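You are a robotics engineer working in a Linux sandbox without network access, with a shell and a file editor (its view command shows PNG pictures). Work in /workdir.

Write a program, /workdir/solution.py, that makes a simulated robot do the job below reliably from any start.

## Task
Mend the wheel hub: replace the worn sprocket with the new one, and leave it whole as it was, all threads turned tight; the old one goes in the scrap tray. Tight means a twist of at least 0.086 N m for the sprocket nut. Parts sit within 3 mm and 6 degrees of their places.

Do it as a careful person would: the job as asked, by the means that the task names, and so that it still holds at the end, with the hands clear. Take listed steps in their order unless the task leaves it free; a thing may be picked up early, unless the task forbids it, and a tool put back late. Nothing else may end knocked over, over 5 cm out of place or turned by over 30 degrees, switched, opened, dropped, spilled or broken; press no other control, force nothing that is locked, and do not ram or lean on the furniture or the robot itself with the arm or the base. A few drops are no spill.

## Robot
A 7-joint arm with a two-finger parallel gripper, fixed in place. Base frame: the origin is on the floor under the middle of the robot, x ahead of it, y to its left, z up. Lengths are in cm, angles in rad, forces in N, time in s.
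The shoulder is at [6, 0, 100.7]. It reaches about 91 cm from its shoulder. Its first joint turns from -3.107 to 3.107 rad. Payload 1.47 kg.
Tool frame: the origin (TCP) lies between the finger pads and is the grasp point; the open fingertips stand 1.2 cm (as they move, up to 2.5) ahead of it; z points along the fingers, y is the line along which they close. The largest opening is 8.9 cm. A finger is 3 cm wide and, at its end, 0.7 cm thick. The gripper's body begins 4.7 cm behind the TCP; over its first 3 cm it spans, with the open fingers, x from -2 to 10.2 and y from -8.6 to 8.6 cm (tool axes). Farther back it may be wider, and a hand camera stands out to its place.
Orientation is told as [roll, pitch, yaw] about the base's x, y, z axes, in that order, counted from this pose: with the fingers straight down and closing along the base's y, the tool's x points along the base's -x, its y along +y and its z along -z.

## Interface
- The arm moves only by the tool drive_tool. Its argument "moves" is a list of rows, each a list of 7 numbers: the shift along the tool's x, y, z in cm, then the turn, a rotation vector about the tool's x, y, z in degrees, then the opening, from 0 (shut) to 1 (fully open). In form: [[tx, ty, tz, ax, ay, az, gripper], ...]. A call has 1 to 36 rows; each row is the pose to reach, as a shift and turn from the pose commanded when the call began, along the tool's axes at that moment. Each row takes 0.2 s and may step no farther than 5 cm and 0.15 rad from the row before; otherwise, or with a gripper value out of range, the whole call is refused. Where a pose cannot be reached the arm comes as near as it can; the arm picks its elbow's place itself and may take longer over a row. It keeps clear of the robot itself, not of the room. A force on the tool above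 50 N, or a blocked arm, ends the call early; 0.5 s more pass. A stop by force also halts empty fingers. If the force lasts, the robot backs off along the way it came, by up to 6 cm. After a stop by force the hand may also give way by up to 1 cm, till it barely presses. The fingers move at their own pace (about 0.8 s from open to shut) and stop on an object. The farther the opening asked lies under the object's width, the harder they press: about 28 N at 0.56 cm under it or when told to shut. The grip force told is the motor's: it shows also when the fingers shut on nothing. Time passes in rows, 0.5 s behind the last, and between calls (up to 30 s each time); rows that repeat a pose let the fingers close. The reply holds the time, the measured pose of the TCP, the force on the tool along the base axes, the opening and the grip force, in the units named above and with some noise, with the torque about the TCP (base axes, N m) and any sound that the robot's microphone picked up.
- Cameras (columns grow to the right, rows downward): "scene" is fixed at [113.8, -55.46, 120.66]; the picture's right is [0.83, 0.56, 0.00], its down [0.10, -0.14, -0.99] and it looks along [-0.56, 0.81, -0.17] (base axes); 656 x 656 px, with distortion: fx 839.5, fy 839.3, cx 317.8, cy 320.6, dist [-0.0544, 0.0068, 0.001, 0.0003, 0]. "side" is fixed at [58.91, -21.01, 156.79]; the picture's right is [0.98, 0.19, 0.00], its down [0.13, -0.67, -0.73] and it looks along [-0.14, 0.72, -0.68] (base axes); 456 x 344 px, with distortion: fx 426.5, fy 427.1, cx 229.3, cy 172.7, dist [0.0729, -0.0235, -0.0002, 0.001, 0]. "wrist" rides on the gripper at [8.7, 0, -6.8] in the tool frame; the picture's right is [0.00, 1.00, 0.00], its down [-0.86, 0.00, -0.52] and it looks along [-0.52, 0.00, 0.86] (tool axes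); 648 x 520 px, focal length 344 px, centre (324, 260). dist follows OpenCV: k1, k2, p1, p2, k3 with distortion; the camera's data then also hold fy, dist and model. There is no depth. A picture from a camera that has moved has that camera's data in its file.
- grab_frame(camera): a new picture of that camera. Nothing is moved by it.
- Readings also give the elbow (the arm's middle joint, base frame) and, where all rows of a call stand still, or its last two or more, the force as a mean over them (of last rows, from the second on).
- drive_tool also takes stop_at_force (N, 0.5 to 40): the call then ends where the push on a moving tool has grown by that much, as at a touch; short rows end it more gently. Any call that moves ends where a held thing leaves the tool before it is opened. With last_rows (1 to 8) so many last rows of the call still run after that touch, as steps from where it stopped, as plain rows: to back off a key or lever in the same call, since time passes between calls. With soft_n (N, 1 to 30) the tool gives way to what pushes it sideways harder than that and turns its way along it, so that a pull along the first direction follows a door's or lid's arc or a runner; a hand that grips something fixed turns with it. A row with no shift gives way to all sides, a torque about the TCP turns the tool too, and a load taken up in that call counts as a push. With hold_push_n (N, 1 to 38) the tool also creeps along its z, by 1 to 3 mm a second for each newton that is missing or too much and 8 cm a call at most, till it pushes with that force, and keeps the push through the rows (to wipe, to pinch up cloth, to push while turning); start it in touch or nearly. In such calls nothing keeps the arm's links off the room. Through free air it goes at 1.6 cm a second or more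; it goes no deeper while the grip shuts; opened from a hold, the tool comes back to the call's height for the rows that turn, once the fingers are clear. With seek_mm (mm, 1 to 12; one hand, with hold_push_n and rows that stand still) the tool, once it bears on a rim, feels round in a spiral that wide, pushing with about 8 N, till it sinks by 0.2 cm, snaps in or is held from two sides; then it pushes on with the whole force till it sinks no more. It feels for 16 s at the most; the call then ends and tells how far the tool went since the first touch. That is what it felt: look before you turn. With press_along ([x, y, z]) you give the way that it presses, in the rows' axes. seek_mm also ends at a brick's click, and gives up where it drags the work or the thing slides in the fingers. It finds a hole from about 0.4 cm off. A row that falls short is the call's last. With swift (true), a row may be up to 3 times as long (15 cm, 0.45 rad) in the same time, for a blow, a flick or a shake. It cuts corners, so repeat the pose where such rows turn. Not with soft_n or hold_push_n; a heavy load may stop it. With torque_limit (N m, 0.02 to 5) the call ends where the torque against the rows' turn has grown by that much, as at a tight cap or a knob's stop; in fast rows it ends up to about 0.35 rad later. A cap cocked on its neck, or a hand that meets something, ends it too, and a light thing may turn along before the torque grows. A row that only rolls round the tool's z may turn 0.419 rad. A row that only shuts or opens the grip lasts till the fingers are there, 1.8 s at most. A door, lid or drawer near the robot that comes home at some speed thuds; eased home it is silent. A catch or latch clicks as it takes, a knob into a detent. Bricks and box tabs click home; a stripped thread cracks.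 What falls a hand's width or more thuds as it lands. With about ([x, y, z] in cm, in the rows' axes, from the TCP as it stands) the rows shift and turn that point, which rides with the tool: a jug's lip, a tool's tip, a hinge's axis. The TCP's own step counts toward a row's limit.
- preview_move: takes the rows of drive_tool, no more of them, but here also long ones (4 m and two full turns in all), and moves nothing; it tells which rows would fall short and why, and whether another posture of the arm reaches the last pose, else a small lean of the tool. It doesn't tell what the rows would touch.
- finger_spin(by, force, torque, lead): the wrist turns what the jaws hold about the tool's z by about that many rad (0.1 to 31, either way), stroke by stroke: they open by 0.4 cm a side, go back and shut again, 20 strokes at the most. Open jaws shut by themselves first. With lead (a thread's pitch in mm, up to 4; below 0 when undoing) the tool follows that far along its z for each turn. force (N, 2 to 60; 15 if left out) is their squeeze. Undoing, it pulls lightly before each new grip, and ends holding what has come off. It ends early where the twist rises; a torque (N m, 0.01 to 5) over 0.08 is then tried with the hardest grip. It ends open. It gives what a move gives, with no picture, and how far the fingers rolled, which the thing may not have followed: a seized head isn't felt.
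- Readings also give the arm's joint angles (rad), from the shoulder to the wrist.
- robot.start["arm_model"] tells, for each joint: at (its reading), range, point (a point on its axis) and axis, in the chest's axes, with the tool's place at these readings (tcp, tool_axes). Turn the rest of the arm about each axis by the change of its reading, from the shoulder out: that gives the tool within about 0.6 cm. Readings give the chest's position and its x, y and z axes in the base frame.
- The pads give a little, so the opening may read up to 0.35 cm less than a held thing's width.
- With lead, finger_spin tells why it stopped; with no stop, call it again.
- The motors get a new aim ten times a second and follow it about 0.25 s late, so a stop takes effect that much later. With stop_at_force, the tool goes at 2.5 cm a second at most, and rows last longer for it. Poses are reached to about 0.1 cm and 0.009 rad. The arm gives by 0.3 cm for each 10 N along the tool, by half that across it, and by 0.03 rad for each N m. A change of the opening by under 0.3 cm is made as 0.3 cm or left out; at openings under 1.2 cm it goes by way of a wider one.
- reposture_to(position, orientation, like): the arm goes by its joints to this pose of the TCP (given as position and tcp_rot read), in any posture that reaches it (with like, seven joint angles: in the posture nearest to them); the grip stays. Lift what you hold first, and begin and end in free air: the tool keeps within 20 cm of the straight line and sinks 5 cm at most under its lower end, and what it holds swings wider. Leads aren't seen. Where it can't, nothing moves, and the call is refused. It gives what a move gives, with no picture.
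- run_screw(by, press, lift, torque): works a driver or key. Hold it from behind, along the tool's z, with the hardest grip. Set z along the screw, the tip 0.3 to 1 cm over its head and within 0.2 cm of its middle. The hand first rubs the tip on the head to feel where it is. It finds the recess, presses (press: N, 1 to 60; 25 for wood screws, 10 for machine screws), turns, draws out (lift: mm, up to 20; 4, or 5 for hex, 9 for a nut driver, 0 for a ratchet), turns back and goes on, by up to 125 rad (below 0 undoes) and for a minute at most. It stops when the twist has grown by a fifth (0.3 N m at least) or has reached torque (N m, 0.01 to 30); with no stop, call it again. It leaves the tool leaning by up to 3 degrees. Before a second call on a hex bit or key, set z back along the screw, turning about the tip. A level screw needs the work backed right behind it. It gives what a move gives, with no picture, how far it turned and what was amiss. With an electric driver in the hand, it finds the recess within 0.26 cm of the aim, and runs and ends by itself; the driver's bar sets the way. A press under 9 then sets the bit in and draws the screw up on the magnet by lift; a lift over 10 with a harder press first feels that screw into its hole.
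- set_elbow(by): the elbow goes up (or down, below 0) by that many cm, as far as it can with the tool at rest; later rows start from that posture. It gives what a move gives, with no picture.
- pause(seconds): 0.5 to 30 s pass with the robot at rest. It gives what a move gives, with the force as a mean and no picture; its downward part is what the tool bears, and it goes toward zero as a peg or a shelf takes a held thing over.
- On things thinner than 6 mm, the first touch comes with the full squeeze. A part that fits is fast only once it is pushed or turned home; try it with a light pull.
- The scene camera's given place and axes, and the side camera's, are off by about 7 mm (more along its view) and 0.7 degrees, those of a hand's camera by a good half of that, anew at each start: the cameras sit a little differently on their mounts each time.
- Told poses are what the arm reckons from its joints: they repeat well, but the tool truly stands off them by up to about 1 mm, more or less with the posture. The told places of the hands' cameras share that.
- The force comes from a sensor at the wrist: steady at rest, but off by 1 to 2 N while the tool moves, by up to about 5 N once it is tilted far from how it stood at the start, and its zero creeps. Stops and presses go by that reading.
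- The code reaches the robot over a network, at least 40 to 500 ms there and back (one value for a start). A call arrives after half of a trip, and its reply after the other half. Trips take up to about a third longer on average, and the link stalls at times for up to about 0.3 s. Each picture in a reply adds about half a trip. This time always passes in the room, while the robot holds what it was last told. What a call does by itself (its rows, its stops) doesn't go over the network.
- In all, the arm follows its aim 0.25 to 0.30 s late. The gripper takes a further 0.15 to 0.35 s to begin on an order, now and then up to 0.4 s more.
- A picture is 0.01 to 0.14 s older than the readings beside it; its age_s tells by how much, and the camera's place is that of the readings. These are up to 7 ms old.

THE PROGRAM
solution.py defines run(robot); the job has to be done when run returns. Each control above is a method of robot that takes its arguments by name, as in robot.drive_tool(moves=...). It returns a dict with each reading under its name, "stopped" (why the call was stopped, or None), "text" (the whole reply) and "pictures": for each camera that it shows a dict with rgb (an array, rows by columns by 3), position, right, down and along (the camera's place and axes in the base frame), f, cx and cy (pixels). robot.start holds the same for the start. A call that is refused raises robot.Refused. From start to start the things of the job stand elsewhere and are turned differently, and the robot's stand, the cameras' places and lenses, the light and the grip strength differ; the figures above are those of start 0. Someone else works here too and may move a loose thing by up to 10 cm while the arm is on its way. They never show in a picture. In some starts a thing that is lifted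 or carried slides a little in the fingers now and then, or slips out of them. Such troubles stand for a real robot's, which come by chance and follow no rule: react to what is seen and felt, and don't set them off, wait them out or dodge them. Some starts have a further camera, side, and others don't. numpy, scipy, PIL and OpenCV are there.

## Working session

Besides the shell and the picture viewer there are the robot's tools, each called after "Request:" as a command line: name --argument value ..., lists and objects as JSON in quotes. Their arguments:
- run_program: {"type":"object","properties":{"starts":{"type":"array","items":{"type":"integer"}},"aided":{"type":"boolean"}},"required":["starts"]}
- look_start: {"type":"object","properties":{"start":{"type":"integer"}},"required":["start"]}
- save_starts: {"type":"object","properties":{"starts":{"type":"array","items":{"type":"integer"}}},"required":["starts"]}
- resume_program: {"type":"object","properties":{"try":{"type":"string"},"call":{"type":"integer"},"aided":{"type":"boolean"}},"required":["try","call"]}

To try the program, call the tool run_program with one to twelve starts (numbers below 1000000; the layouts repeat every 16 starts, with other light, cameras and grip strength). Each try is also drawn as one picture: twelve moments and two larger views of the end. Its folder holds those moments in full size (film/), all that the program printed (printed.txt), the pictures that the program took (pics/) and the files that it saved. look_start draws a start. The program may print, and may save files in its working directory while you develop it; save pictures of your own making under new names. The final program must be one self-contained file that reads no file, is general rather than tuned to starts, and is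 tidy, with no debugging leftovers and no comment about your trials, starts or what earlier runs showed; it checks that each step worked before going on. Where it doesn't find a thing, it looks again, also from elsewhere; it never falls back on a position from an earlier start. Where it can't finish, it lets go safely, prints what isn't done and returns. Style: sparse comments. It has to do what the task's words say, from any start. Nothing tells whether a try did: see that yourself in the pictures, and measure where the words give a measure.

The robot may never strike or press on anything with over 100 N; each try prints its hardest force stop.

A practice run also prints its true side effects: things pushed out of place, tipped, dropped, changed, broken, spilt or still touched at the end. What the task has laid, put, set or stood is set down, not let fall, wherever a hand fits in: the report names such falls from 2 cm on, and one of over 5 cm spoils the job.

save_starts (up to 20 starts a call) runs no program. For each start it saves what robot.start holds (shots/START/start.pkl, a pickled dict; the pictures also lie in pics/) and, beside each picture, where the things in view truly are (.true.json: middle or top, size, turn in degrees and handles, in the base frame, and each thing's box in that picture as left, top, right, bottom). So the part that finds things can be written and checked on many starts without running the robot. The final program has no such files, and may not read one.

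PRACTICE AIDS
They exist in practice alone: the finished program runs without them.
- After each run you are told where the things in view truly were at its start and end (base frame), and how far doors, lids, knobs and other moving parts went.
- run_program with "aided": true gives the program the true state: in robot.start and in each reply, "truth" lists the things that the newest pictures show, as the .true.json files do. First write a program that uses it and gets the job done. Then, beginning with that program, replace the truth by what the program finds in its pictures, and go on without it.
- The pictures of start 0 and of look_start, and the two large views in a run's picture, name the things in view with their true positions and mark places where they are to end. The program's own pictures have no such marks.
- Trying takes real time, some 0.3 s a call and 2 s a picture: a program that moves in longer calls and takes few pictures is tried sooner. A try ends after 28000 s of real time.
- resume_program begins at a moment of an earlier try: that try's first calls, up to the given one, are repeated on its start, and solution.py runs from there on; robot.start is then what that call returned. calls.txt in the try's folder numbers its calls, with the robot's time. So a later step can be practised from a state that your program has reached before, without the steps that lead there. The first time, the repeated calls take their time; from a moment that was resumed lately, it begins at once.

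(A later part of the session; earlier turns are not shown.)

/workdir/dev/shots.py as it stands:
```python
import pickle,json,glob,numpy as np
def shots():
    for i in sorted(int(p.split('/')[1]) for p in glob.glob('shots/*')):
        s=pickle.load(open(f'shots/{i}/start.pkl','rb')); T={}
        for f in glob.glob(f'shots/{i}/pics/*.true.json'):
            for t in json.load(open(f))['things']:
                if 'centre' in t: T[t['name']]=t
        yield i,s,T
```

```bash
cd /workdir; cut -c1-250 runs/012_start200/log.txt | tail -22; echo; cut -c1-270 runs/012_start201/log.txt | tail -95
```

```text
         match_tray (0.39, Pose([42.833 35.754 82.979], yaw -45.0, tilt 0.0))
         match_tray (0.77, Pose([42.333 35.254 82.979], yaw -36.0, tilt 0.0))
         match_tray (1.10, Pose([42.333 35.754 82.979], yaw -42.0, tilt 0.0))
         match_tray (0.61, Pose([43.083 35.254 82.979], yaw -42.0, tilt 0.0))
  18 travel/travel/reach/move t=37.8 p=[42.63, 36.23, 107.05] r=[-0.002, 0.004, -2.361] F=[0.2, -0.1, 0.1] Tz=-0.01 w=8.87 j7=0.017    
  19 PIC#8 find_tray/lookouts/look_at/look
         match_tray (1.32, Pose([42.083 36.504 82.979], yaw -45.0, tilt 0.0))
         spot_sprocket (0.75, Pose([56.166 50.087 81.779], yaw 0.0, tilt 0.0))
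         spot_sprocket (0.27, Pose([56.166 49.421 81.779], yaw 0.0, tilt 0.0))
         spot_sprocket (0.01, Pose([87.499 48.754 81.779], yaw 45.0, tilt 0.0))
         spot_sprocket (0.63, Pose([56.499 50.087 81.779], yaw 0.0, tilt 0.0))
         spot_sprocket (0.68, Pose([56.166 50.087 81.779], yaw 7.5, tilt 0.0))
         spot_sprocket (0.73, Pose([56.166 50.087 81.779], yaw 0.0, tilt 0.0))
         spot_sprocket (0.26, Pose([56.499 49.421 81.779], yaw 0.0, tilt 0.0))
  20 travel/travel/reach/move t=40.6 p=[53.23, 47.09, 102.92] r=[-0.003, 0.002, -2.361] F=[0.2, -0.3, -0.2] Tz=0.0 w=8.87 j7=0.03   {'out of reach, approached as far as the arm can': 'row 6 (row 6: the arm is stretched; short by 1.6 cm and 0.0 rad)'}
  21 travel/travel/reach/move t=41.5 p=[53.23, 47.05, 102.91] r=[-0.003, 0.0, -2.362] F=[0.1, -0.1, 0.1] Tz=-0.01 w=8.87 j7=0.03   {'out of reach, approached as far as the arm can': 'row 1 (row 1: the arm is stretched; short by 2.1 cm and 0.0 rad)'} 
  22 travel/travel/reach/move t=42.5 p=[53.22, 47.07, 102.75] r=[-0.003, 0.0, -2.362] F=[0.1, 0.0, 0.0] Tz=0.01 w=8.87 j7=0.028   {'out of reach, approached as far as the arm can': 'row 1 (row 1: the arm is stretched; short by 2.1 cm and 0.0 rad)'} 
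  23 travel/travel/reach/move t=43.4 p=[53.25, 47.18, 102.65] r=[-0.003, 0.0, -2.362] F=[0.1, 0.0, 0.1] Tz=0.0 w=8.87 j7=0.03   {'out of reach, approached as far as the arm can': 'row 1 (row 1: the arm is stretched; short by 2.1 cm and 0.0 rad)'} 
  24 travel/travel/reach/move t=44.4 p=[53.26, 47.17, 102.66] r=[-0.003, 0.002, -2.362] F=[-0.1, 0.0, 0.0] Tz=0.01 w=8.87 j7=0.03   {'out of reach, approached as far as the arm can': 'row 1 (row 1: the arm is stretched; short by 2.1 cm and 0.0 rad)'}
     !! find_sprocket ('new',) Stuck("the arm can't get to where it has to")
  25 withdraw/shift/move t=45.3 p=[53.24, 47.04, 102.88] r=[-0.003, 0.002, -2.363] F=[0.0, -0.1, 0.0] Tz=0.0 w=8.87 j7=0.03   {'out of reach, approached as far as the arm can': 'row 1 (row 1: the arm is stretched; short by 2.1 cm and 0.0 rad)'} 
wall 50.29099154472351 cpu 4.688226716 hub Pose([61.833 25.754 89.779], yaw 45.0, tilt 0.0) parking None

  32 f/straddle/reach/move t=54.8 p=[49.85, -7.55, 92.57] r=[-0.002, -0.005, 3.142] F=[-0.1, 0.0, 0.0] Tz=0.0 w=2.64 j7=-0.178    
  33 f/straddle/reach/move t=55.8 p=[49.71, -7.53, 92.6] r=[-0.002, -0.004, 3.142] F=[0.2, 0.3, 0.1] Tz=-0.01 w=2.64 j7=-0.178    
     == straddle (0) -> None
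  34 remove_nut/f/unscrew/spin t=120.1 p=[49.92, -7.63, 92.82] r=[-0.004, -0.003, -0.691] F=[-0.33, -0.04, -0.22] Tz=0.0 w=2.11 j7=-2.616 {'by': -31, 'torque': 0.3, 'lead': -1.25} {'fingers rolled': -15.01}  
  35 remove_nut/f/unscrew/spin t=193.8 p=[49.86, -7.6, 93.11] r=[0.005, -0.01, -0.698] F=[-0.47, 0.16, -0.06] Tz=0.01 w=2.11 j7=-2.608 {'by': -31, 'torque': 0.3, 'lead': -1.25} {'fingers rolled': -15.708}  
  36 remove_nut/f/unscrew/spin t=237.8 p=[49.87, -7.52, 93.79] r=[0.005, -0.007, -0.7] F=[-0.7, 0.4, 0.4] Tz=0.01 w=1.31 j7=-2.606 {'by': -31, 'torque': 0.3, 'lead': -1.25} {'fingers rolled': -9.425}  STOP it has come off its thread and is still held
  37 f/unscrew/grasp/jaws t=239.8 p=[49.86, -7.52, 93.78] r=[0.005, -0.007, -0.7] F=[-0.6, 0.28, 0.25] Tz=0.02 w=1.31 j7=-2.606    
  38 f/unscrew/shift/move t=242.1 p=[49.83, -7.53, 95.0] r=[0.007, -0.009, -0.7] F=[-0.3, 0.2, 0.0] Tz=0.02 w=1.31 j7=-2.604 {'stop_at_force': 8}   
     == unscrew () -> None
  39 travel/travel/reach/move t=245.3 p=[46.29, -17.49, 95.16] r=[0.005, -0.003, -2.238] F=[-0.3, 0.0, 0.0] Tz=0.01 w=1.31 j7=-1.292    
  40 travel/travel/reach/move t=248.6 p=[42.64, -27.43, 95.24] r=[-0.004, -0.002, 2.504] F=[-0.7, 0.3, 0.4] Tz=0.01 w=1.31 j7=-0.002    
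  41 travel/travel/reach/move t=250.2 p=[42.64, -27.39, 85.37] r=[-0.002, 0.0, 2.498] F=[-0.1, 0.1, 0.1] Tz=0.01 w=1.31 j7=-0.037    
  42 set_nut_down/lower/shift/move t=252.0 p=[42.65, -27.44, 83.45] r=[-0.002, 0.0, 2.498] F=[-0.4, 0.1, 0.0] Tz=0.01 w=1.31 j7=-0.052 {'stop_at_force': 3.0}   
  43 set_nut_down/lower/shift/move t=254.6 p=[42.64, -27.44, 82.72] r=[-0.002, 0.0, 2.498] F=[-0.3, 0.0, 0.5] Tz=0.01 w=1.31 j7=-0.058 {'stop_at_force': 3.0}   STOP stopped in row 10: TOUCH
  44 remove_nut/f/set_nut_down/jaws t=257.1 p=[42.64, -27.44, 82.72] r=[-0.002, 0.0, 2.498] F=[-0.34, -0.04, 0.31] Tz=0.02 w=2.64 j7=-0.058    
  45 f/set_nut_down/shift/move t=258.7 p=[42.61, -27.43, 85.72] r=[-0.002, 0.0, 2.498] F=[-0.1, 0.1, 0.2] Tz=0.01 w=2.64 j7=-0.037    
  46 PIC#11 f/set_nut_down/nut_below/look
        TRUTH sprocket nut [42.6, -27.4, 80.5] y-127.0 t0
         match_nuts ((0.60, [ 42.506 -27.387  81.112], 0.39))
     == set_nut_down (0) -> True
  47 travel/travel/shift/move t=260.6 p=[42.69, -27.41, 95.32] r=[-0.002, 0.002, 2.498] F=[-0.3, 0.1, 0.1] Tz=0.01 w=2.64 j7=0.007    
  48 travel/travel/reach/move t=262.4 p=[43.98, -13.3, 95.24] r=[0.005, -0.005, -3.138] F=[-0.3, 0.0, 0.3] Tz=0.02 w=2.64 j7=-0.304    
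  49 travel/travel/reach/move t=263.4 p=[43.93, -13.28, 94.15] r=[-0.002, 0.0, -3.14] F=[-0.3, 0.3, 0.1] Tz=0.01 w=2.64 j7=-0.312    
  50 f/straddle/reach/move t=264.5 p=[43.97, -13.3, 93.73] r=[-0.002, 0.0, -3.14] F=[-0.4, -0.1, 0.5] Tz=0.02 w=2.64 j7=-0.312    
  51 straddle/lower/shift/move t=267.7 p=[44.0, -13.3, 92.55] r=[-0.002, 0.0, -3.14] F=[-0.3, 0.1, 0.0] Tz=0.02 w=2.64 j7=-0.314 {'stop_at_force': 3.0}   
  52 f/straddle/reach/move t=268.7 p=[44.0, -13.31, 92.57] r=[-0.002, 0.0, -3.14] F=[-0.7, 0.0, 0.2] Tz=0.01 w=2.64 j7=-0.314    
     == straddle (2) -> None
  53 remove_nut/f/unscrew/spin t=332.1 p=[44.05, -13.39, 92.93] r=[0.007, 0.0, -0.702] F=[-0.23, -0.03, 0.03] Tz=0.01 w=2.11 j7=-2.717 {'by': -31, 'torque': 0.3, 'lead': -1.25} {'fingers rolled': -15.01}  
  54 remove_nut/f/unscrew/spin t=404.4 p=[44.11, -13.39, 93.2] r=[-0.004, 0.005, -0.7] F=[-0.17, -0.09, -0.04] Tz=0.01 w=2.11 j7=-2.712 {'by': -31, 'torque': 0.3, 'lead': -1.25} {'fingers rolled': -15.708}  
  55 remove_nut/f/unscrew/spin t=448.1 p=[44.06, -13.34, 93.94] r=[-0.007, 0.002, -0.7] F=[-0.1, -0.1, 0.3] Tz=0.01 w=1.28 j7=-2.704 {'by': -31, 'torque': 0.3, 'lead': -1.25} {'fingers rolled': -9.425}  STOP it has come off its thread and is still held
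  56 f/unscrew/grasp/jaws t=450.1 p=[44.06, -13.34, 93.93] r=[-0.007, 0.002, -0.7] F=[-0.08, 0.08, 0.13] Tz=0.02 w=1.28 j7=-2.704    
  57 f/unscrew/shift/move t=452.4 p=[44.09, -13.32, 95.14] r=[-0.007, 0.002, -0.7] F=[0.0, 0.2, 0.2] Tz=0.01 w=1.28 j7=-2.7 {'stop_at_force': 8}   
     == unscrew () -> None
  58 travel/travel/reach/move t=456.8 p=[51.01, -27.39, 95.24] r=[0.005, 0.002, -2.901] F=[-0.1, 0.0, 0.0] Tz=0.01 w=1.28 j7=-0.866    
  59 travel/travel/reach/move t=458.4 p=[50.97, -27.4, 85.38] r=[0.0, 0.0, -2.9] F=[-0.5, 0.2, 0.2] Tz=0.02 w=1.28 j7=-0.925    
  60 set_nut_down/lower/shift/move t=460.3 p=[50.97, -27.42, 83.54] r=[0.002, 0.0, -2.9] F=[-0.3, 0.3, 0.5] Tz=0.02 w=1.28 j7=-0.939 {'stop_at_force': 3.0}   
  61 set_nut_down/lower/shift/move t=462.9 p=[51.02, -27.44, 82.9] r=[0.002, 0.0, -2.9] F=[-0.3, 0.0, 0.7] Tz=0.02 w=1.28 j7=-0.942 {'stop_at_force': 3.0}   STOP stopped in row 10: TOUCH
  62 remove_nut/f/set_nut_down/jaws t=465.3 p=[51.02, -27.44, 82.9] r=[0.002, 0.0, -2.9] F=[-0.3, 0.09, 0.46] Tz=0.02 w=2.64 j7=-0.942    
  63 f/set_nut_down/shift/move t=466.9 p=[50.97, -27.41, 85.87] r=[0.002, 0.0, -2.899] F=[0.0, 0.1, 0.1] Tz=0.01 w=2.64 j7=-0.92    
  64 PIC#12 f/set_nut_down/nut_below/look
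        TRUTH sprocket nut [51.0, -27.5, 80.5] y-76.0 t0
         match_nuts ((0.80, [ 50.937 -27.414  81.112], 0.24))
     == set_nut_down (2) -> True
  65 travel/travel/shift/move t=468.8 p=[51.0, -27.43, 95.3] r=[0.002, 0.0, -2.9] F=[-0.4, 0.0, 0.2] Tz=0.01 w=2.64 j7=-0.866    
  66 travel/travel/reach/move t=471.2 p=[44.04, -7.49, 95.27] r=[-0.004, -0.004, 3.138] F=[-0.3, -0.1, 0.6] Tz=0.02 w=2.64 j7=-0.134    
  67 travel/travel/reach/move t=472.2 p=[43.92, -7.53, 94.2] r=[-0.004, -0.004, 3.138] F=[-0.3, 0.2, 0.5] Tz=0.01 w=2.64 j7=-0.138    
  68 f/straddle/reach/move t=473.3 p=[44.01, -7.55, 93.81] r=[0.002, 0.004, -3.136] F=[-0.2, -0.1, 0.3] Tz=0.01 w=2.64 j7=-0.14    
  69 straddle/lower/shift/move t=476.7 p=[44.02, -7.48, 92.62] r=[0.002, 0.002, -3.136] F=[-0.3, 0.2, 0.3] Tz=0.01 w=2.64 j7=-0.141 {'stop_at_force': 3.0}   
  70 f/straddle/reach/move t=477.7 p=[44.01, -7.48, 92.62] r=[0.002, 0.002, 3.138] F=[-0.4, 0.2, 0.5] Tz=0.02 w=2.64 j7=-0.133    
     == straddle (1) -> None
  71 remove_nut/f/unscrew/spin t=542.5 p=[44.1, -7.57, 92.94] r=[0.0, 0.006, 0.182] F=[-0.32, 0.11, 0.06] Tz=0.01 w=2.11 j7=-3.067 {'by': -31, 'torque': 0.3, 'lead': -1.25} {'fingers rolled': -15.882}  
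  72 remove_nut/f/unscrew/spin t=615.6 p=[44.21, -7.54, 93.2] r=[-0.005, 0.016, 0.192] F=[-0.5, 0.11, 0.17] Tz=0.01 w=2.11 j7=-3.068 {'by': -31, 'torque': 0.3, 'lead': -1.25} {'fingers rolled': -15.708}  
  73 remove_nut/f/unscrew/spin t=646.6 p=[44.1, -7.6, 93.81] r=[-0.005, 0.017, 0.196] F=[-0.3, 0.0, -0.1] Tz=0.0 w=1.28 j7=-2.998 {'by': -31, 'torque': 0.3, 'lead': -1.25} {'fingers rolled': -6.283}  STOP it has come off its thread and is still held
  74 f/unscrew/grasp/jaws t=648.7 p=[44.1, -7.6, 93.8] r=[-0.007, 0.017, 0.196] F=[-0.21, 0.16, -0.12] Tz=0.01 w=1.28 j7=-2.998    
  75 f/unscrew/shift/move t=650.9 p=[44.1, -7.64, 95.01] r=[-0.007, 0.017, 0.196] F=[-0.2, 0.2, 0.0] Tz=0.0 w=1.28 j7=-2.927 {'stop_at_force': 8}   
     == unscrew () -> None
  76 travel/travel/reach/move t=652.8 p=[44.55, -11.72, 95.1] r=[-0.002, 0.012, 0.684] F=[-0.1, 0.2, 0.1] Tz=0.01 w=1.28 j7=-3.058   {'out of reach, approached as far as the arm can': 'row 5 (row 5: joint 2, 7 at its end (1 is at the shoulder); short by 1.2 cm and 0.122
  77 travel/travel/reach/move t=653.6 p=[44.57, -11.73, 95.11] r=[-0.002, 0.021, 0.693] F=[-0.3, 0.0, 0.2] Tz=0.0 w=1.28 j7=-3.063   {'out of reach, approached as far as the arm can': 'row 1 (row 1: joint 2, 7 at its end (1 is at the shoulder); short by 1.1 cm and 0.122
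  78 travel/travel/reach/move t=654.5 p=[44.48, -11.64, 95.22] r=[-0.003, 0.021, 0.693] F=[-0.3, 0.0, 0.0] Tz=0.0 w=1.28 j7=-3.06   {'out of reach, approached as far as the arm can': 'row 1 (row 1: joint 2, 7 at its end (1 is at the shoulder); short by 1.1 cm and 0.122 
  79 travel/travel/reach/move t=655.3 p=[44.41, -11.59, 95.23] r=[-0.003, 0.02, 0.693] F=[-0.1, -0.1, -0.1] Tz=0.01 w=1.28 j7=-3.056   {'out of reach, approached as far as the arm can': 'row 1 (row 1: joint 2, 7 at its end (1 is at the shoulder); short by 1.1 cm and 0.1
  80 travel/travel/reach/move t=656.1 p=[44.34, -11.5, 95.31] r=[-0.002, 0.021, 0.702] F=[-0.2, 0.1, -0.3] Tz=0.01 w=1.28 j7=-3.06   {'out of reach, approached as far as the arm can': 'row 1 (row 1: joint 2, 7 at its end (1 is at the shoulder); short by 1.2 cm and 0.122
     !! set_nut_down (1,) Stuck("the arm can't get to where it has to")
  81 withdraw/lower/shift/move t=657.8 p=[44.28, -11.39, 94.18] r=[-0.002, 0.021, 0.693] F=[-0.4, -0.2, -0.2] Tz=0.0 w=1.28 j7=-3.06 {'stop_at_force': 4}  {'out of reach, approached as far as the arm can': 'row 5 (row 5: joint 2, 7 at its end (1 is at the shoulder); sho
Traceback (most recent call last):
  File "solution.py", line 973, in run
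    try: _run(p)
         ~~~~^^^
  File "solution.py", line 908, in run
    job.withdraw()
    ~~~~~~~~~~~~^^
  File "solution.py", line 894, in withdraw
    arm.lower(self.bench + 1, 4, 0.3)
    ~~~~~~~~~^^^^^^^^^^^^^^^^^^^^^^^^
  File "solution.py", line 412, in lower
    return self.shift((z - self.aim.p[2]) * UP, step, feel)
           ~~~~~~~~~~^^^^^^^^^^^^^^^^^^^^^^^^^^^^^^^^^^^^^^
  File "solution.py", line 409, in shift
    return self.move(Pose(self.aim.p + offset, self.aim.R), step, feel)
           ~~~~~~~~~^^^^^^^^^^^^^^^^^^^^^^^^^^^^^^^^^^^^^^^^^^^^^^^^^^^
  File "solution.py", line 394, in move
    if self.drive([*part, part[-1]], **options)["stopped"]:
       ~~~~~~~~~~^^^^^^^^^^^^^^^^^^^^^^^^^^^^^^
  File "solution.py", line 375, in drive
    reply = self.read(self.robot.drive_tool(moves=rows, **options))
                      ~~~~~~~~~~~~~~~~~~~~~^^^^^^^^^^^^^^^^^^^^^^^
  File "solution.py", line 929, in call
    rep = fn(**kw); s.n += 1
Refused: row 1 steps farther than a row can; nothing moved

wall 626.4978213310242 cpu 5.399161147 hub Pose([ 46.866 -10.412  89.77 ], yaw 0.0, tilt 0.0) parking [array([ 42.632, -27.393,  80.112]), array([ 46.79 , -27.912,  80.112]), array([ 50.952, -27.429,  80.112]), array([ 54.879, -25.97 ,  80.112])]
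```

```bash
cd /workdir; cut -c1-270 runs/012_start202/log.txt | tail -42; echo;  cut -c1-270 runs/012_start203/log.txt | tail -16
```

```text
  67 travel/travel/reach/move t=481.3 p=[47.17, 29.51, 95.34] r=[0.003, 0.0, -2.353] F=[0.3, 0.5, -0.1] Tz=-0.01 w=2.64 j7=-0.134    
  68 travel/travel/reach/move t=482.3 p=[47.12, 29.47, 94.22] r=[0.002, 0.0, -2.353] F=[0.5, 0.3, 0.0] Tz=0.0 w=2.64 j7=-0.131    
  69 f/straddle/reach/move t=483.4 p=[47.11, 29.47, 93.78] r=[0.002, 0.0, -2.353] F=[0.4, 0.2, 0.2] Tz=0.0 w=2.64 j7=-0.129    
  70 straddle/lower/shift/move t=486.6 p=[47.12, 29.47, 92.56] r=[0.002, 0.0, -2.353] F=[0.4, 0.4, 0.2] Tz=0.0 w=2.64 j7=-0.126 {'stop_at_force': 3.0}   
  71 f/straddle/reach/move t=487.6 p=[47.12, 29.48, 92.67] r=[-0.006, 0.002, -2.353] F=[0.4, 0.5, 0.2] Tz=-0.01 w=2.64 j7=-0.136    
     == straddle (1) -> None
  72 remove_nut/f/unscrew/spin t=552.5 p=[47.19, 29.35, 92.99] r=[-0.005, 0.007, 0.267] F=[0.3, 0.67, 0.15] Tz=-0.01 w=2.12 j7=-2.71 {'by': -31, 'torque': 0.3, 'lead': -1.25} {'fingers rolled': -15.184}  
  73 remove_nut/f/unscrew/spin t=626.3 p=[47.19, 29.34, 93.29] r=[-0.004, -0.001, 0.271] F=[0.34, 0.65, 0.13] Tz=0.0 w=2.12 j7=-2.717 {'by': -31, 'torque': 0.3, 'lead': -1.25} {'fingers rolled': -15.708}  
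  74 remove_nut/f/unscrew/spin t=670.1 p=[47.17, 29.3, 93.97] r=[0.005, -0.002, 0.269] F=[0.6, 0.8, -0.1] Tz=-0.01 w=1.33 j7=-2.73 {'by': -31, 'torque': 0.3, 'lead': -1.25} {'fingers rolled': -9.425}  STOP it has come off its thread and is still held
  75 f/unscrew/grasp/jaws t=672.2 p=[47.17, 29.3, 93.95] r=[0.005, 0.0, 0.269] F=[0.55, 0.61, -0.03] Tz=-0.01 w=1.33 j7=-2.73    
  76 f/unscrew/shift/move t=674.4 p=[47.21, 29.34, 95.1] r=[0.005, 0.0, 0.269] F=[0.5, 0.6, -0.2] Tz=0.0 w=1.33 j7=-2.735 {'stop_at_force': 8}   
     == unscrew () -> None
  77 travel/travel/reach/move t=677.8 p=[55.14, 22.39, 95.25] r=[0.003, 0.002, -1.363] F=[0.3, 0.6, -0.2] Tz=0.0 w=1.33 j7=-1.295    
  78 travel/travel/reach/move t=681.0 p=[62.42, 16.05, 95.26] r=[0.001, 0.002, -2.866] F=[0.1, 0.6, -0.3] Tz=0.0 w=1.33 j7=0.019    
  79 travel/travel/reach/move t=682.7 p=[62.37, 16.04, 85.27] r=[0.001, 0.002, -2.866] F=[0.4, 0.6, -0.2] Tz=0.0 w=1.33 j7=0.024    
  80 set_nut_down/lower/shift/move t=684.5 p=[62.4, 16.04, 83.46] r=[0.001, 0.002, -2.864] F=[0.5, 0.3, 0.1] Tz=0.0 w=1.33 j7=0.026 {'stop_at_force': 3.0}   
  81 set_nut_down/lower/shift/move t=687.0 p=[62.44, 15.99, 82.85] r=[0.001, 0.002, -2.864] F=[0.5, 0.5, 0.7] Tz=0.0 w=1.33 j7=0.026 {'stop_at_force': 3.0}   STOP stopped in row 10: TOUCH
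  82 remove_nut/f/set_nut_down/jaws t=689.4 p=[62.44, 15.99, 82.85] r=[0.001, 0.002, -2.864] F=[0.51, 0.41, 0.2] Tz=0.0 w=2.64 j7=0.026    
  83 f/set_nut_down/shift/move t=691.1 p=[62.43, 15.98, 85.81] r=[0.001, 0.002, -2.864] F=[0.5, 0.5, 0.1] Tz=-0.01 w=2.64 j7=0.023    
  84 PIC#13 f/set_nut_down/nut_below/look
        TRUTH sprocket nut [62.5, 16.1, 80.5] y-74.0 t0
         match_nuts ((0.68, [62.473 16.142 81.03 ], 0.23))
     == set_nut_down (1) -> True
  85 travel/travel/shift/move t=692.9 p=[62.49, 16.03, 95.33] r=[0.001, 0.002, -2.866] F=[0.6, 0.5, 0.0] Tz=0.0 w=2.64 j7=0.019    
  86 travel/travel/reach/move t=694.9 p=[55.3, 29.51, 95.36] r=[0.0, -0.004, -2.354] F=[0.4, 0.6, 0.0] Tz=-0.01 w=2.64 j7=-0.192    
  87 travel/travel/reach/move t=696.1 p=[55.29, 29.48, 94.19] r=[0.0, -0.004, -2.356] F=[0.4, 0.5, 0.0] Tz=0.0 w=2.64 j7=-0.19    
  88 f/straddle/reach/move t=697.1 p=[55.31, 29.5, 93.79] r=[0.0, -0.004, -2.347] F=[0.8, 0.5, 0.2] Tz=0.0 w=2.64 j7=-0.197    
  89 straddle/lower/shift/move t=700.6 p=[55.32, 29.52, 92.62] r=[0.0, -0.004, -2.347] F=[0.4, 0.6, 0.0] Tz=0.0 w=2.64 j7=-0.195 {'stop_at_force': 3.0}   
  90 f/straddle/reach/move t=701.6 p=[55.32, 29.51, 92.63] r=[0.001, 0.005, -2.356] F=[0.5, 0.3, 0.2] Tz=0.0 w=2.64 j7=-0.187    
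     == straddle (3) -> None
  91 remove_nut/f/unscrew/spin t=767.6 p=[55.35, 29.31, 92.95] r=[-0.002, 0.005, 0.609] F=[1.04, 0.47, -0.01] Tz=0.0 w=2.12 j7=-3.002 {'by': -31, 'torque': 0.3, 'lead': -1.25} {'fingers rolled': -15.533}  
  92 remove_nut/f/unscrew/spin t=841.6 p=[55.41, 29.36, 93.29] r=[-0.007, 0.0, 0.604] F=[0.96, 0.37, 0.03] Tz=-0.01 w=2.12 j7=-2.995 {'by': -31, 'torque': 0.3, 'lead': -1.25} {'fingers rolled': -15.708}  
  93 remove_nut/f/unscrew/spin t=885.6 p=[55.35, 29.23, 93.94] r=[-0.004, 0.002, 0.606] F=[0.8, 0.7, -0.4] Tz=-0.02 w=1.33 j7=-3.007 {'by': -31, 'torque': 0.3, 'lead': -1.25} {'fingers rolled': -9.425}  STOP it has come off its thread and is still held
  94 f/unscrew/grasp/jaws t=887.7 p=[55.35, 29.22, 93.93] r=[-0.004, 0.002, 0.606] F=[0.7, 0.54, -0.41] Tz=-0.02 w=1.33 j7=-3.007    
  95 f/unscrew/shift/move t=889.9 p=[55.34, 29.27, 95.19] r=[-0.004, 0.002, 0.606] F=[0.6, 0.6, -0.4] Tz=-0.02 w=1.33 j7=-3.012 {'stop_at_force': 8}   
     == unscrew () -> None
  96 travel/travel/reach/move t=891.5 p=[56.9, 28.34, 95.14] r=[-0.004, -0.002, 1.101] F=[0.8, 0.5, -1.0] Tz=0.0 w=1.27 j7=-3.06   {'out of reach, approached as far as the arm can': 'row 5 (row 5: joint 7 at its end (1 is at the shoulder); short by 0.4 cm and 0.14 rad)'
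     !! set_nut_down (3,) Refused('row 1 steps farther than a row can; nothing moved')
  97 withdraw/lower/shift/move t=894.4 p=[56.86, 28.44, 92.65] r=[-0.003, -0.003, 1.103] F=[0.9, 0.5, 0.3] Tz=-0.01 w=1.27 j7=-3.053 {'stop_at_force': 4}   STOP stopped in row 11: TOUCH
  98 withdraw/jaws t=896.9 p=[56.97, 28.35, 92.55] r=[-0.005, -0.002, 1.1] F=[3.16, -0.09, -1.31] Tz=-0.02 w=2.64 j7=-3.053    
  99 withdraw/shift/move t=897.9 p=[56.92, 28.22, 96.32] r=[0.0, 0.007, 1.094] F=[0.7, 0.5, -0.7] Tz=-0.01 w=2.64 j7=-3.061   {'out of reach, approached as far as the arm can': 'row 2 (row 2: joint 7 at its end (1 is at the shoulder); short by 2.1 cm and 0.017 rad)'} 
wall 830.0912675857544 cpu 5.866197917 hub Pose([51.234 29.479 89.79 ], yaw 45.2, tilt 0.0) parking [array([58.906, 13.75 , 80.03 ]), array([62.425, 16.025, 80.03 ]), array([65.302, 19.07 , 80.03 ]), array([67.373, 22.713, 80.03 ])]

  84 f/straddle/reach/move t=679.5 p=[51.81, 26.03, 93.74] r=[0.0, -0.002, -2.349] F=[0.1, -0.1, 0.2] Tz=0.01 w=2.64 j7=-0.244    
  85 straddle/lower/shift/move t=682.7 p=[51.8, 26.03, 92.64] r=[0.0, 0.0, -2.349] F=[0.0, 0.0, 0.1] Tz=0.01 w=2.64 j7=-0.243 {'stop_at_force': 3.0}   
  86 f/straddle/reach/move t=683.7 p=[51.81, 26.03, 92.65] r=[0.0, 0.0, -2.349] F=[-0.1, -0.2, 0.0] Tz=0.0 w=2.64 j7=-0.243    
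     == straddle (3) -> None
  87 remove_nut/f/unscrew/spin t=748.8 p=[51.78, 25.87, 93.01] r=[-0.012, 0.0, 0.787] F=[0.32, -0.02, -0.31] Tz=0.01 w=2.11 j7=-3.06 {'by': -31, 'torque': 0.3, 'lead': -1.25} {'fingers rolled': -15.708}  
  88 remove_nut/f/unscrew/spin t=820.8 p=[51.76, 25.86, 93.38] r=[-0.019, 0.0, 0.794] F=[-0.04, -0.03, -0.15] Tz=0.0 w=2.11 j7=-3.07 {'by': -31, 'torque': 0.3, 'lead': -1.25} {'fingers rolled': -15.708}  
  89 remove_nut/f/unscrew/spin t=865.0 p=[51.76, 25.89, 94.05] r=[-0.014, -0.012, 0.612] F=[0.1, 0.0, -0.1] Tz=-0.01 w=1.31 j7=-3.047 {'by': -31, 'torque': 0.3, 'lead': -1.25} {'fingers rolled': -9.25}  STOP it has come off its thread and is still held
  90 f/unscrew/grasp/jaws t=866.9 p=[51.76, 25.89, 94.04] r=[-0.014, -0.012, 0.612] F=[0.19, 0.07, -0.2] Tz=-0.01 w=1.31 j7=-3.047    
  91 f/unscrew/shift/move t=869.1 p=[51.74, 25.9, 95.3] r=[-0.014, -0.012, 0.612] F=[0.2, 0.1, -0.4] Tz=-0.01 w=1.31 j7=-3.058 {'stop_at_force': 8}   
     == unscrew () -> None
  92 travel/travel/reach/move t=871.5 p=[53.53, 25.17, 95.22] r=[-0.014, -0.012, 1.169] F=[0.0, 0.0, -0.2] Tz=0.0 w=1.31 j7=-3.06   {'out of reach, approached as far as the arm can': 'row 5 (row 5: joint 7 at its end (1 is at the shoulder); short by 0.3 cm and 0.087 rad
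     !! set_nut_down (3,) Refused('row 1 steps farther than a row can; nothing moved')
  93 withdraw/lower/shift/move t=874.2 p=[53.46, 25.17, 92.78] r=[-0.014, -0.012, 1.168] F=[0.3, 0.4, 0.1] Tz=0.0 w=1.28 j7=-3.054 {'stop_at_force': 4}   STOP stopped in row 10: TOUCH
  94 withdraw/jaws t=876.8 p=[53.6, 25.08, 92.7] r=[-0.016, -0.012, 1.166] F=[2.32, -0.12, -1.07] Tz=0.0 w=2.64 j7=-3.053    
  95 withdraw/shift/move t=879.0 p=[53.57, 25.01, 101.35] r=[-0.005, -0.014, 1.161] F=[-0.1, 0.1, -0.1] Tz=0.0 w=2.64 j7=-3.058   {'out of reach, approached as far as the arm can': 'row 4 (row 4: joint 7 at its end (1 is at the shoulder); short by 2.8 cm and 0.0 rad)'} 
wall 794.2400259971619 cpu 5.694490669 hub Pose([47.717 26.01  89.78 ], yaw 45.2, tilt 0.0) parking [array([56.467, 10.855, 80.045]), array([59.819, 13.369, 80.045]), array([62.477, 16.608, 80.045]), array([64.288, 20.386, 80.045])]
```

```bash
cd /workdir; python3 - <<'E'
import sys; sys.path.insert(0,'dev')
from shots import shots
import numpy as np
np.set_printoptions(precision=2,suppress=True,linewidth=200)
for i,s,T in shots():
    if i==0: print(s['arm_model']); print(s.keys())
    if i<16 or i in (100,101):
        r=lambda n: round(float(np.hypot(T[n]['centre'][0]-6,T[n]['centre'][1])),1) if n in T else None
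        print(i,s['chest position'],r('worn sprocket'),r('new sprocket'),r('scrap tray'),s['position'],s['joint angles'])
E
sed -n 1,32p runs/012_start201/log.txt | grep -v "^   *[a-z]" | cut -c1-220; grep -h "calibrate" runs/012_*/log.txt; sed -n 30,60p runs/012_start201/log.txt | cut -c1-220
```

```text
{'at': [1.33151, 0.00105, 0.00471, 1.40272, 0.00017, 1.7359, -1.80729], 'range': [[-3.05433, 3.05433], [-2.02458, 2.05949], [-3.05433, 3.05433], [-0.05236, 3.15905], [-3.05433, 3.05433], [-1.65806, 3.10669], [-3.05433, 3.05433]], 'point': [[6.0, 0.0, 0.0], [6.0, 0.0, 0.0], [6.01, 0.03, 29.3], [7.23, 5.14, 29.29], [14.78, 36.73, 42.63], [14.78, 36.73, 42.63], [16.55, 44.14, 32.94]], 'axis': [[0.0, 0.0, 1.0], [-0.9715, 0.237, 0.0], [0.0003, 0.0011, 1.0], [-0.9726, 0.2325, 0.0], [0.2292, 0.9591, 0.1662], [-0.9726, 0.2324, 0.0002], [0.0002, 0.0018, -1.0]], 'slides': [False, False, False, False, False, False, False], 'tcp': [16.55, 44.17, 17.96], 'tool_axes': [[-1.0, -0.0019, -0.0002], [-0.0019, 1.0, 0.0018], [0.0002, 0.0018, -1.0]]}
dict_keys(['stopped', 'text', 'clock', 'position', 'tcp_rot', 'ft_force', 'wrist_torque', 'grip_width', 'grasp_force', 'joint angles', 'elbow', 'chest position', 'chest axes', 'pictures', 'arm_model'])
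0 [-0.0, 0.01, 100.71] 59.9 71.5 51.5 [16.55, 44.18, 118.66] [1.332, 0.002, 0.005, 1.403, 0.0, 1.737, -1.806]
1 [-0.02, -0.01, 100.7] 45.8 54.5 34.5 [35.47, -29.74, 109.56] [-0.497, -0.208, -0.257, 1.885, -0.052, 1.456, 2.396]
2 [0.0, 0.02, 100.7] 42.3 55.6 36.2 [41.58, 18.89, 111.56] [1.237, -0.309, -0.614, 1.864, -0.176, 1.532, -2.491]
3 [0.0, -0.01, 100.71] 58.9 66.4 46.5 [22.15, 45.25, 113.65] [1.206, 0.038, 0.021, 1.508, 0.0, 1.595, -1.915]
4 [0.01, 0.01, 100.71] 58.9 71.9 None [29.2, 13.02, 119.69] [1.021, -0.635, -0.276, 1.895, -0.169, 1.859, -2.395]
5 [-0.0, 0.01, 100.71] 49.0 62.2 42.5 [13.85, 44.17, 117.82] [1.372, -0.03, 0.023, 1.463, 0.0, 1.709, -1.747]
6 [-0.0, -0.02, 100.69] 55.2 66.5 46.5 [37.9, 37.61, 111.64] [0.836, 0.07, 0.033, 1.531, -0.002, 1.541, -2.272]
7 [0.0, 0.01, 100.71] 55.2 66.5 None [36.3, -5.52, 118.28] [-1.553, -0.833, 0.675, 1.826, 0.525, 1.972, 2.306]
8 [-0.0, 0.01, 100.71] 61.6 71.3 51.3 [29.18, 29.84, 118.02] [0.895, -0.269, 0.012, 1.702, 0.003, 1.707, -2.236]
9 [0.01, -0.0, 100.72] 42.3 55.6 None [45.1, -14.16, 117.88] [-0.929, -0.168, 0.504, 1.585, 0.08, 1.702, 2.723]
10 [-0.01, -0.01, 100.71] 54.0 67.0 None [39.09, 2.19, 116.37] [1.196, -0.665, -0.679, 1.868, -0.41, 1.803, -2.613]
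11 [0.01, -0.01, 100.7] 49.0 62.2 None [39.16, -0.8, 114.27] [-1.379, -0.834, 0.75, 1.927, 0.553, 1.847, 2.489]
12 [-0.0, 0.02, 100.71] 60.0 71.5 51.5 [27.15, 45.55, 109.64] [1.124, 0.089, 0.012, 1.564, 0.0, 1.489, -2.005]
13 [0.01, -0.01, 100.71] 61.6 71.3 51.3 [16.53, 39.04, 109.25] [1.267, -0.248, 0.033, 1.941, 0.009, 1.449, -1.841]
14 [-0.01, -0.0, 100.71] 43.8 54.8 35.0 [39.09, -1.72, 117.57] [-1.4, -0.761, 0.735, 1.806, 0.511, 1.904, 2.506]
15 [0.01, 0.02, 100.71] 50.9 60.5 40.5 [4.99, 47.12, 115.31] [1.581, 0.024, 0.01, 1.477, 0.0, 1.642, -1.548]
100 [-0.0, 0.0, 100.71] 58.9 71.9 52.3 [39.15, 25.78, 117.38] [0.663, -0.134, -0.002, 1.59, -0.002, 1.688, -2.482]
101 [0.01, 0.0, 100.7] 49.0 62.2 42.5 [33.93, 32.74, 112.88] [0.857, -0.143, 0.007, 1.731, 0.0, 1.552, -2.279]
   1 survey/find_hub/swing_to t=4.9 p=[46.67, -10.7, 111.69] r=[-0.002, 0.004, 2.887] F=[-0.3, 0.0, 0.0] Tz=-0.01 w=8.88 j7=0.005    
   2 survey/find_hub/jaws t=6.9 p=[46.68, -10.71, 111.7] r=[-0.002, 0.004, 2.885] F=[-0.28, -0.05, 0.1] Tz=0.0 w=8.88 j7=0.007    
   3 PIC#0 survey/find_hub/look
        TRUTH new sprocket [60.5, 11.0, 81.5] y-45.0 t0; sprocket nut [49.9, -13.4, 90.3] y-90.0 t0; sprocket nut [49.9, -7.6, 90.3] y-90.0 t0; sprocket nut [44.1, -7.6, 90.3] y-90.0 t0; sprocket nut [44.1, -13.4, 90.3] 
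   4 survey/measure_hub/reach/move t=8.4 p=[47.06, -9.79, 109.61] r=[0.002, -0.007, 2.902] F=[-0.1, -0.2, -0.1] Tz=0.0 w=8.88 j7=0.014    
   5 PIC#1 survey/measure_hub
   6 survey/measure_hub/reach/move t=10.3 p=[47.0, -9.8, 98.65] r=[-0.002, -0.002, 2.911] F=[-0.3, 0.1, 0.2] Tz=-0.01 w=8.88 j7=0.002    
   7 PIC#2 survey/measure_hub
   8 survey/measure_hub/reach/move t=14.7 p=[47.01, -9.85, 98.65] r=[-0.001, -0.002, -1.278] F=[-0.2, 0.2, 0.2] Tz=-0.01 w=8.88 j7=-2.066    
   9 PIC#3 survey/measure_hub
  10 survey/measure_hub/reach/move t=19.8 p=[47.05, -9.85, 101.67] r=[0.0, 0.45, 2.906] F=[-1.1, 0.2, 0.6] Tz=-0.02 w=8.88 j7=-0.098    
  11 PIC#4 survey/measure_hub
  12 survey/measure_hub/reach/move t=24.8 p=[47.05, -9.85, 98.62] r=[-0.003, 0.005, 0.806] F=[-0.1, -0.2, 0.1] Tz=-0.01 w=8.88 j7=1.997    
  13 PIC#5 survey/measure_hub
  14 survey/measure_hub/reach/move t=26.5 p=[47.04, -9.86, 105.68] r=[-0.002, -0.003, 0.806] F=[0.0, 0.2, 0.1] Tz=-0.01 w=8.88 j7=1.984    
  15 PIC#6 survey/measure_hub
  16 survey/measure_hub/reach/move t=30.0 p=[47.03, -9.78, 98.69] r=[0.002, 0.351, 1.908] F=[-0.3, 0.2, -0.1] Tz=-0.02 w=8.88 j7=1.157    
  17 PIC#7 survey/measure_hub
         calibrate ([-0.1    0.035 -0.316 -0.004  0.    -0.002], Pose([61.833 25.754 89.779], yaw 45.0, tilt 0.0), 0.30)
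         calibrate ([ 0.559  0.116 -0.224 -0.001 -0.002  0.009], Pose([ 46.866 -10.412  89.912], yaw 0.0, tilt 0.0), 0.35)
         calibrate ([-0.022 -0.088 -1.09   0.009  0.004 -0.002], Pose([51.234 29.479 89.83 ], yaw 45.2, tilt 0.0), 0.26)
         calibrate ([ 0.047  0.127  0.21  -0.    -0.006  0.001], Pose([47.717 26.01  89.845], yaw 45.2, tilt 0.0), 0.23)
         fit_sprocket (Pose([ 47.365 -10.345  89.659], yaw 0.6, tilt 0.2), 0.88)
         calibrate ([ 0.559  0.116 -0.224 -0.001 -0.002  0.009], Pose([ 46.866 -10.412  89.912], yaw 0.0, tilt 0.0), 0.35)
         match_tray (1.19, Pose([40.616 10.588 83.112], yaw -3.0, tilt 0.0))
         match_tray (0.77, Pose([40.866 10.588 83.112], yaw -3.0, tilt 0.0))
         match_tray (0.10, Pose([38.616  9.088 83.112], yaw 12.0, tilt 0.0))
         match_tray (0.44, Pose([40.366 10.088 83.112], yaw 3.0, tilt 0.0))
         match_tray (0.82, Pose([39.116 10.088 83.112], yaw 15.0, tilt 0.0))
         match_tray (1.09, Pose([40.366 10.338 83.112], yaw 3.0, tilt 0.0))
         match_tray (0.65, Pose([40.366  9.588 83.112], yaw 3.0, tilt 0.0))
  18 travel/travel/reach/move t=35.6 p=[40.62, 10.61, 107.15] r=[-0.004, 0.001, -2.847] F=[-0.4, 0.2, 0.3] Tz=-0.01 w=8.88 j7=-0.15    
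  19 PIC#8 find_tray/lookouts/look_at/look
         match_tray (1.24, Pose([40.366 11.088 83.112], yaw 0.0, tilt 0.0))
         spot_sprocket (0.60, Pose([60.199 10.921 81.912], yaw 52.5, tilt 0.0))
         spot_sprocket (0.21, Pose([53.866  2.921 81.912], yaw 52.5, tilt 0.0))
         spot_sprocket (0.17, Pose([ 85.866 -23.079  81.912], yaw 67.5, tilt 0.0))
         spot_sprocket (0.69, Pose([60.199 10.921 81.912], yaw 52.5, tilt 0.0))
         spot_sprocket (0.66, Pose([60.199 10.588 81.912], yaw 45.0, tilt 0.0))
         spot_sprocket (0.69, Pose([60.199 10.921 81.912], yaw 45.0, tilt 0.0))
         spot_sprocket (0.38, Pose([60.199 10.588 81.912], yaw 52.5, tilt 0.0))
  20 travel/travel/reach/move t=38.5 p=[60.23, 10.94, 101.87] r=[0.003, -0.002, -2.941] F=[-0.4, 0.2, 0.3] Tz=-0.02 w=8.88 j7=0.079    
  21 PIC#9 find_sprocket/lookouts/look_at/look
         spot_sprocket (0.88, Pose([60.532 11.254 81.912], yaw 45.0, tilt 0.0))
  22 travel/travel/reach/move t=40.4 p=[60.51, 11.22, 91.9] r=[0.003, -0.002, -2.941] F=[-0.2, 0.2, 0.0] Tz=0.0 w=8.88 j7=0.108    
  23 PIC#10 f/find_sprocket/look_at/look
         spot_sprocket (0.86, Pose([60.532 11.254 81.912], yaw 45.0, tilt 0.0))
         fit_sprocket (Pose([60.355 11.091 81.905], yaw 45.0, tilt 0.6), 0.74)
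     == find_sprocket (new) -> Pose([60.355 11.091 81.905], yaw 45.0, tilt 0.6)
  24 travel/travel/shift/move t=41.9 p=[60.48, 11.31, 95.52] r=[-0.005, -0.002, -2.941] F=[-0.2, 0.1, 0.0] Tz=-0.01 w=2.64 j7=0.091    
  25 travel/travel/reach/move t=44.4 p=[49.79, -7.59, 95.42] r=[0.003, 0.002, 3.14] F=[-0.3, 0.0, 0.0] Tz=-0.01 w=2.64 j7=-0.182    
  26 travel/travel/reach/move t=45.4 p=[49.79, -7.49, 94.29] r=[0.004, 0.002, -3.142] F=[-0.4, 0.1, 0.2] Tz=-0.01 w=2.64 j7=-0.178    
  27 f/straddle/reach/move t=46.4 p=[49.76, -7.5, 93.92] r=[-0.002, -0.003, 3.142] F=[-0.4, 0.1, 0.1] Tz=-0.01 w=2.64 j7=-0.182    
```

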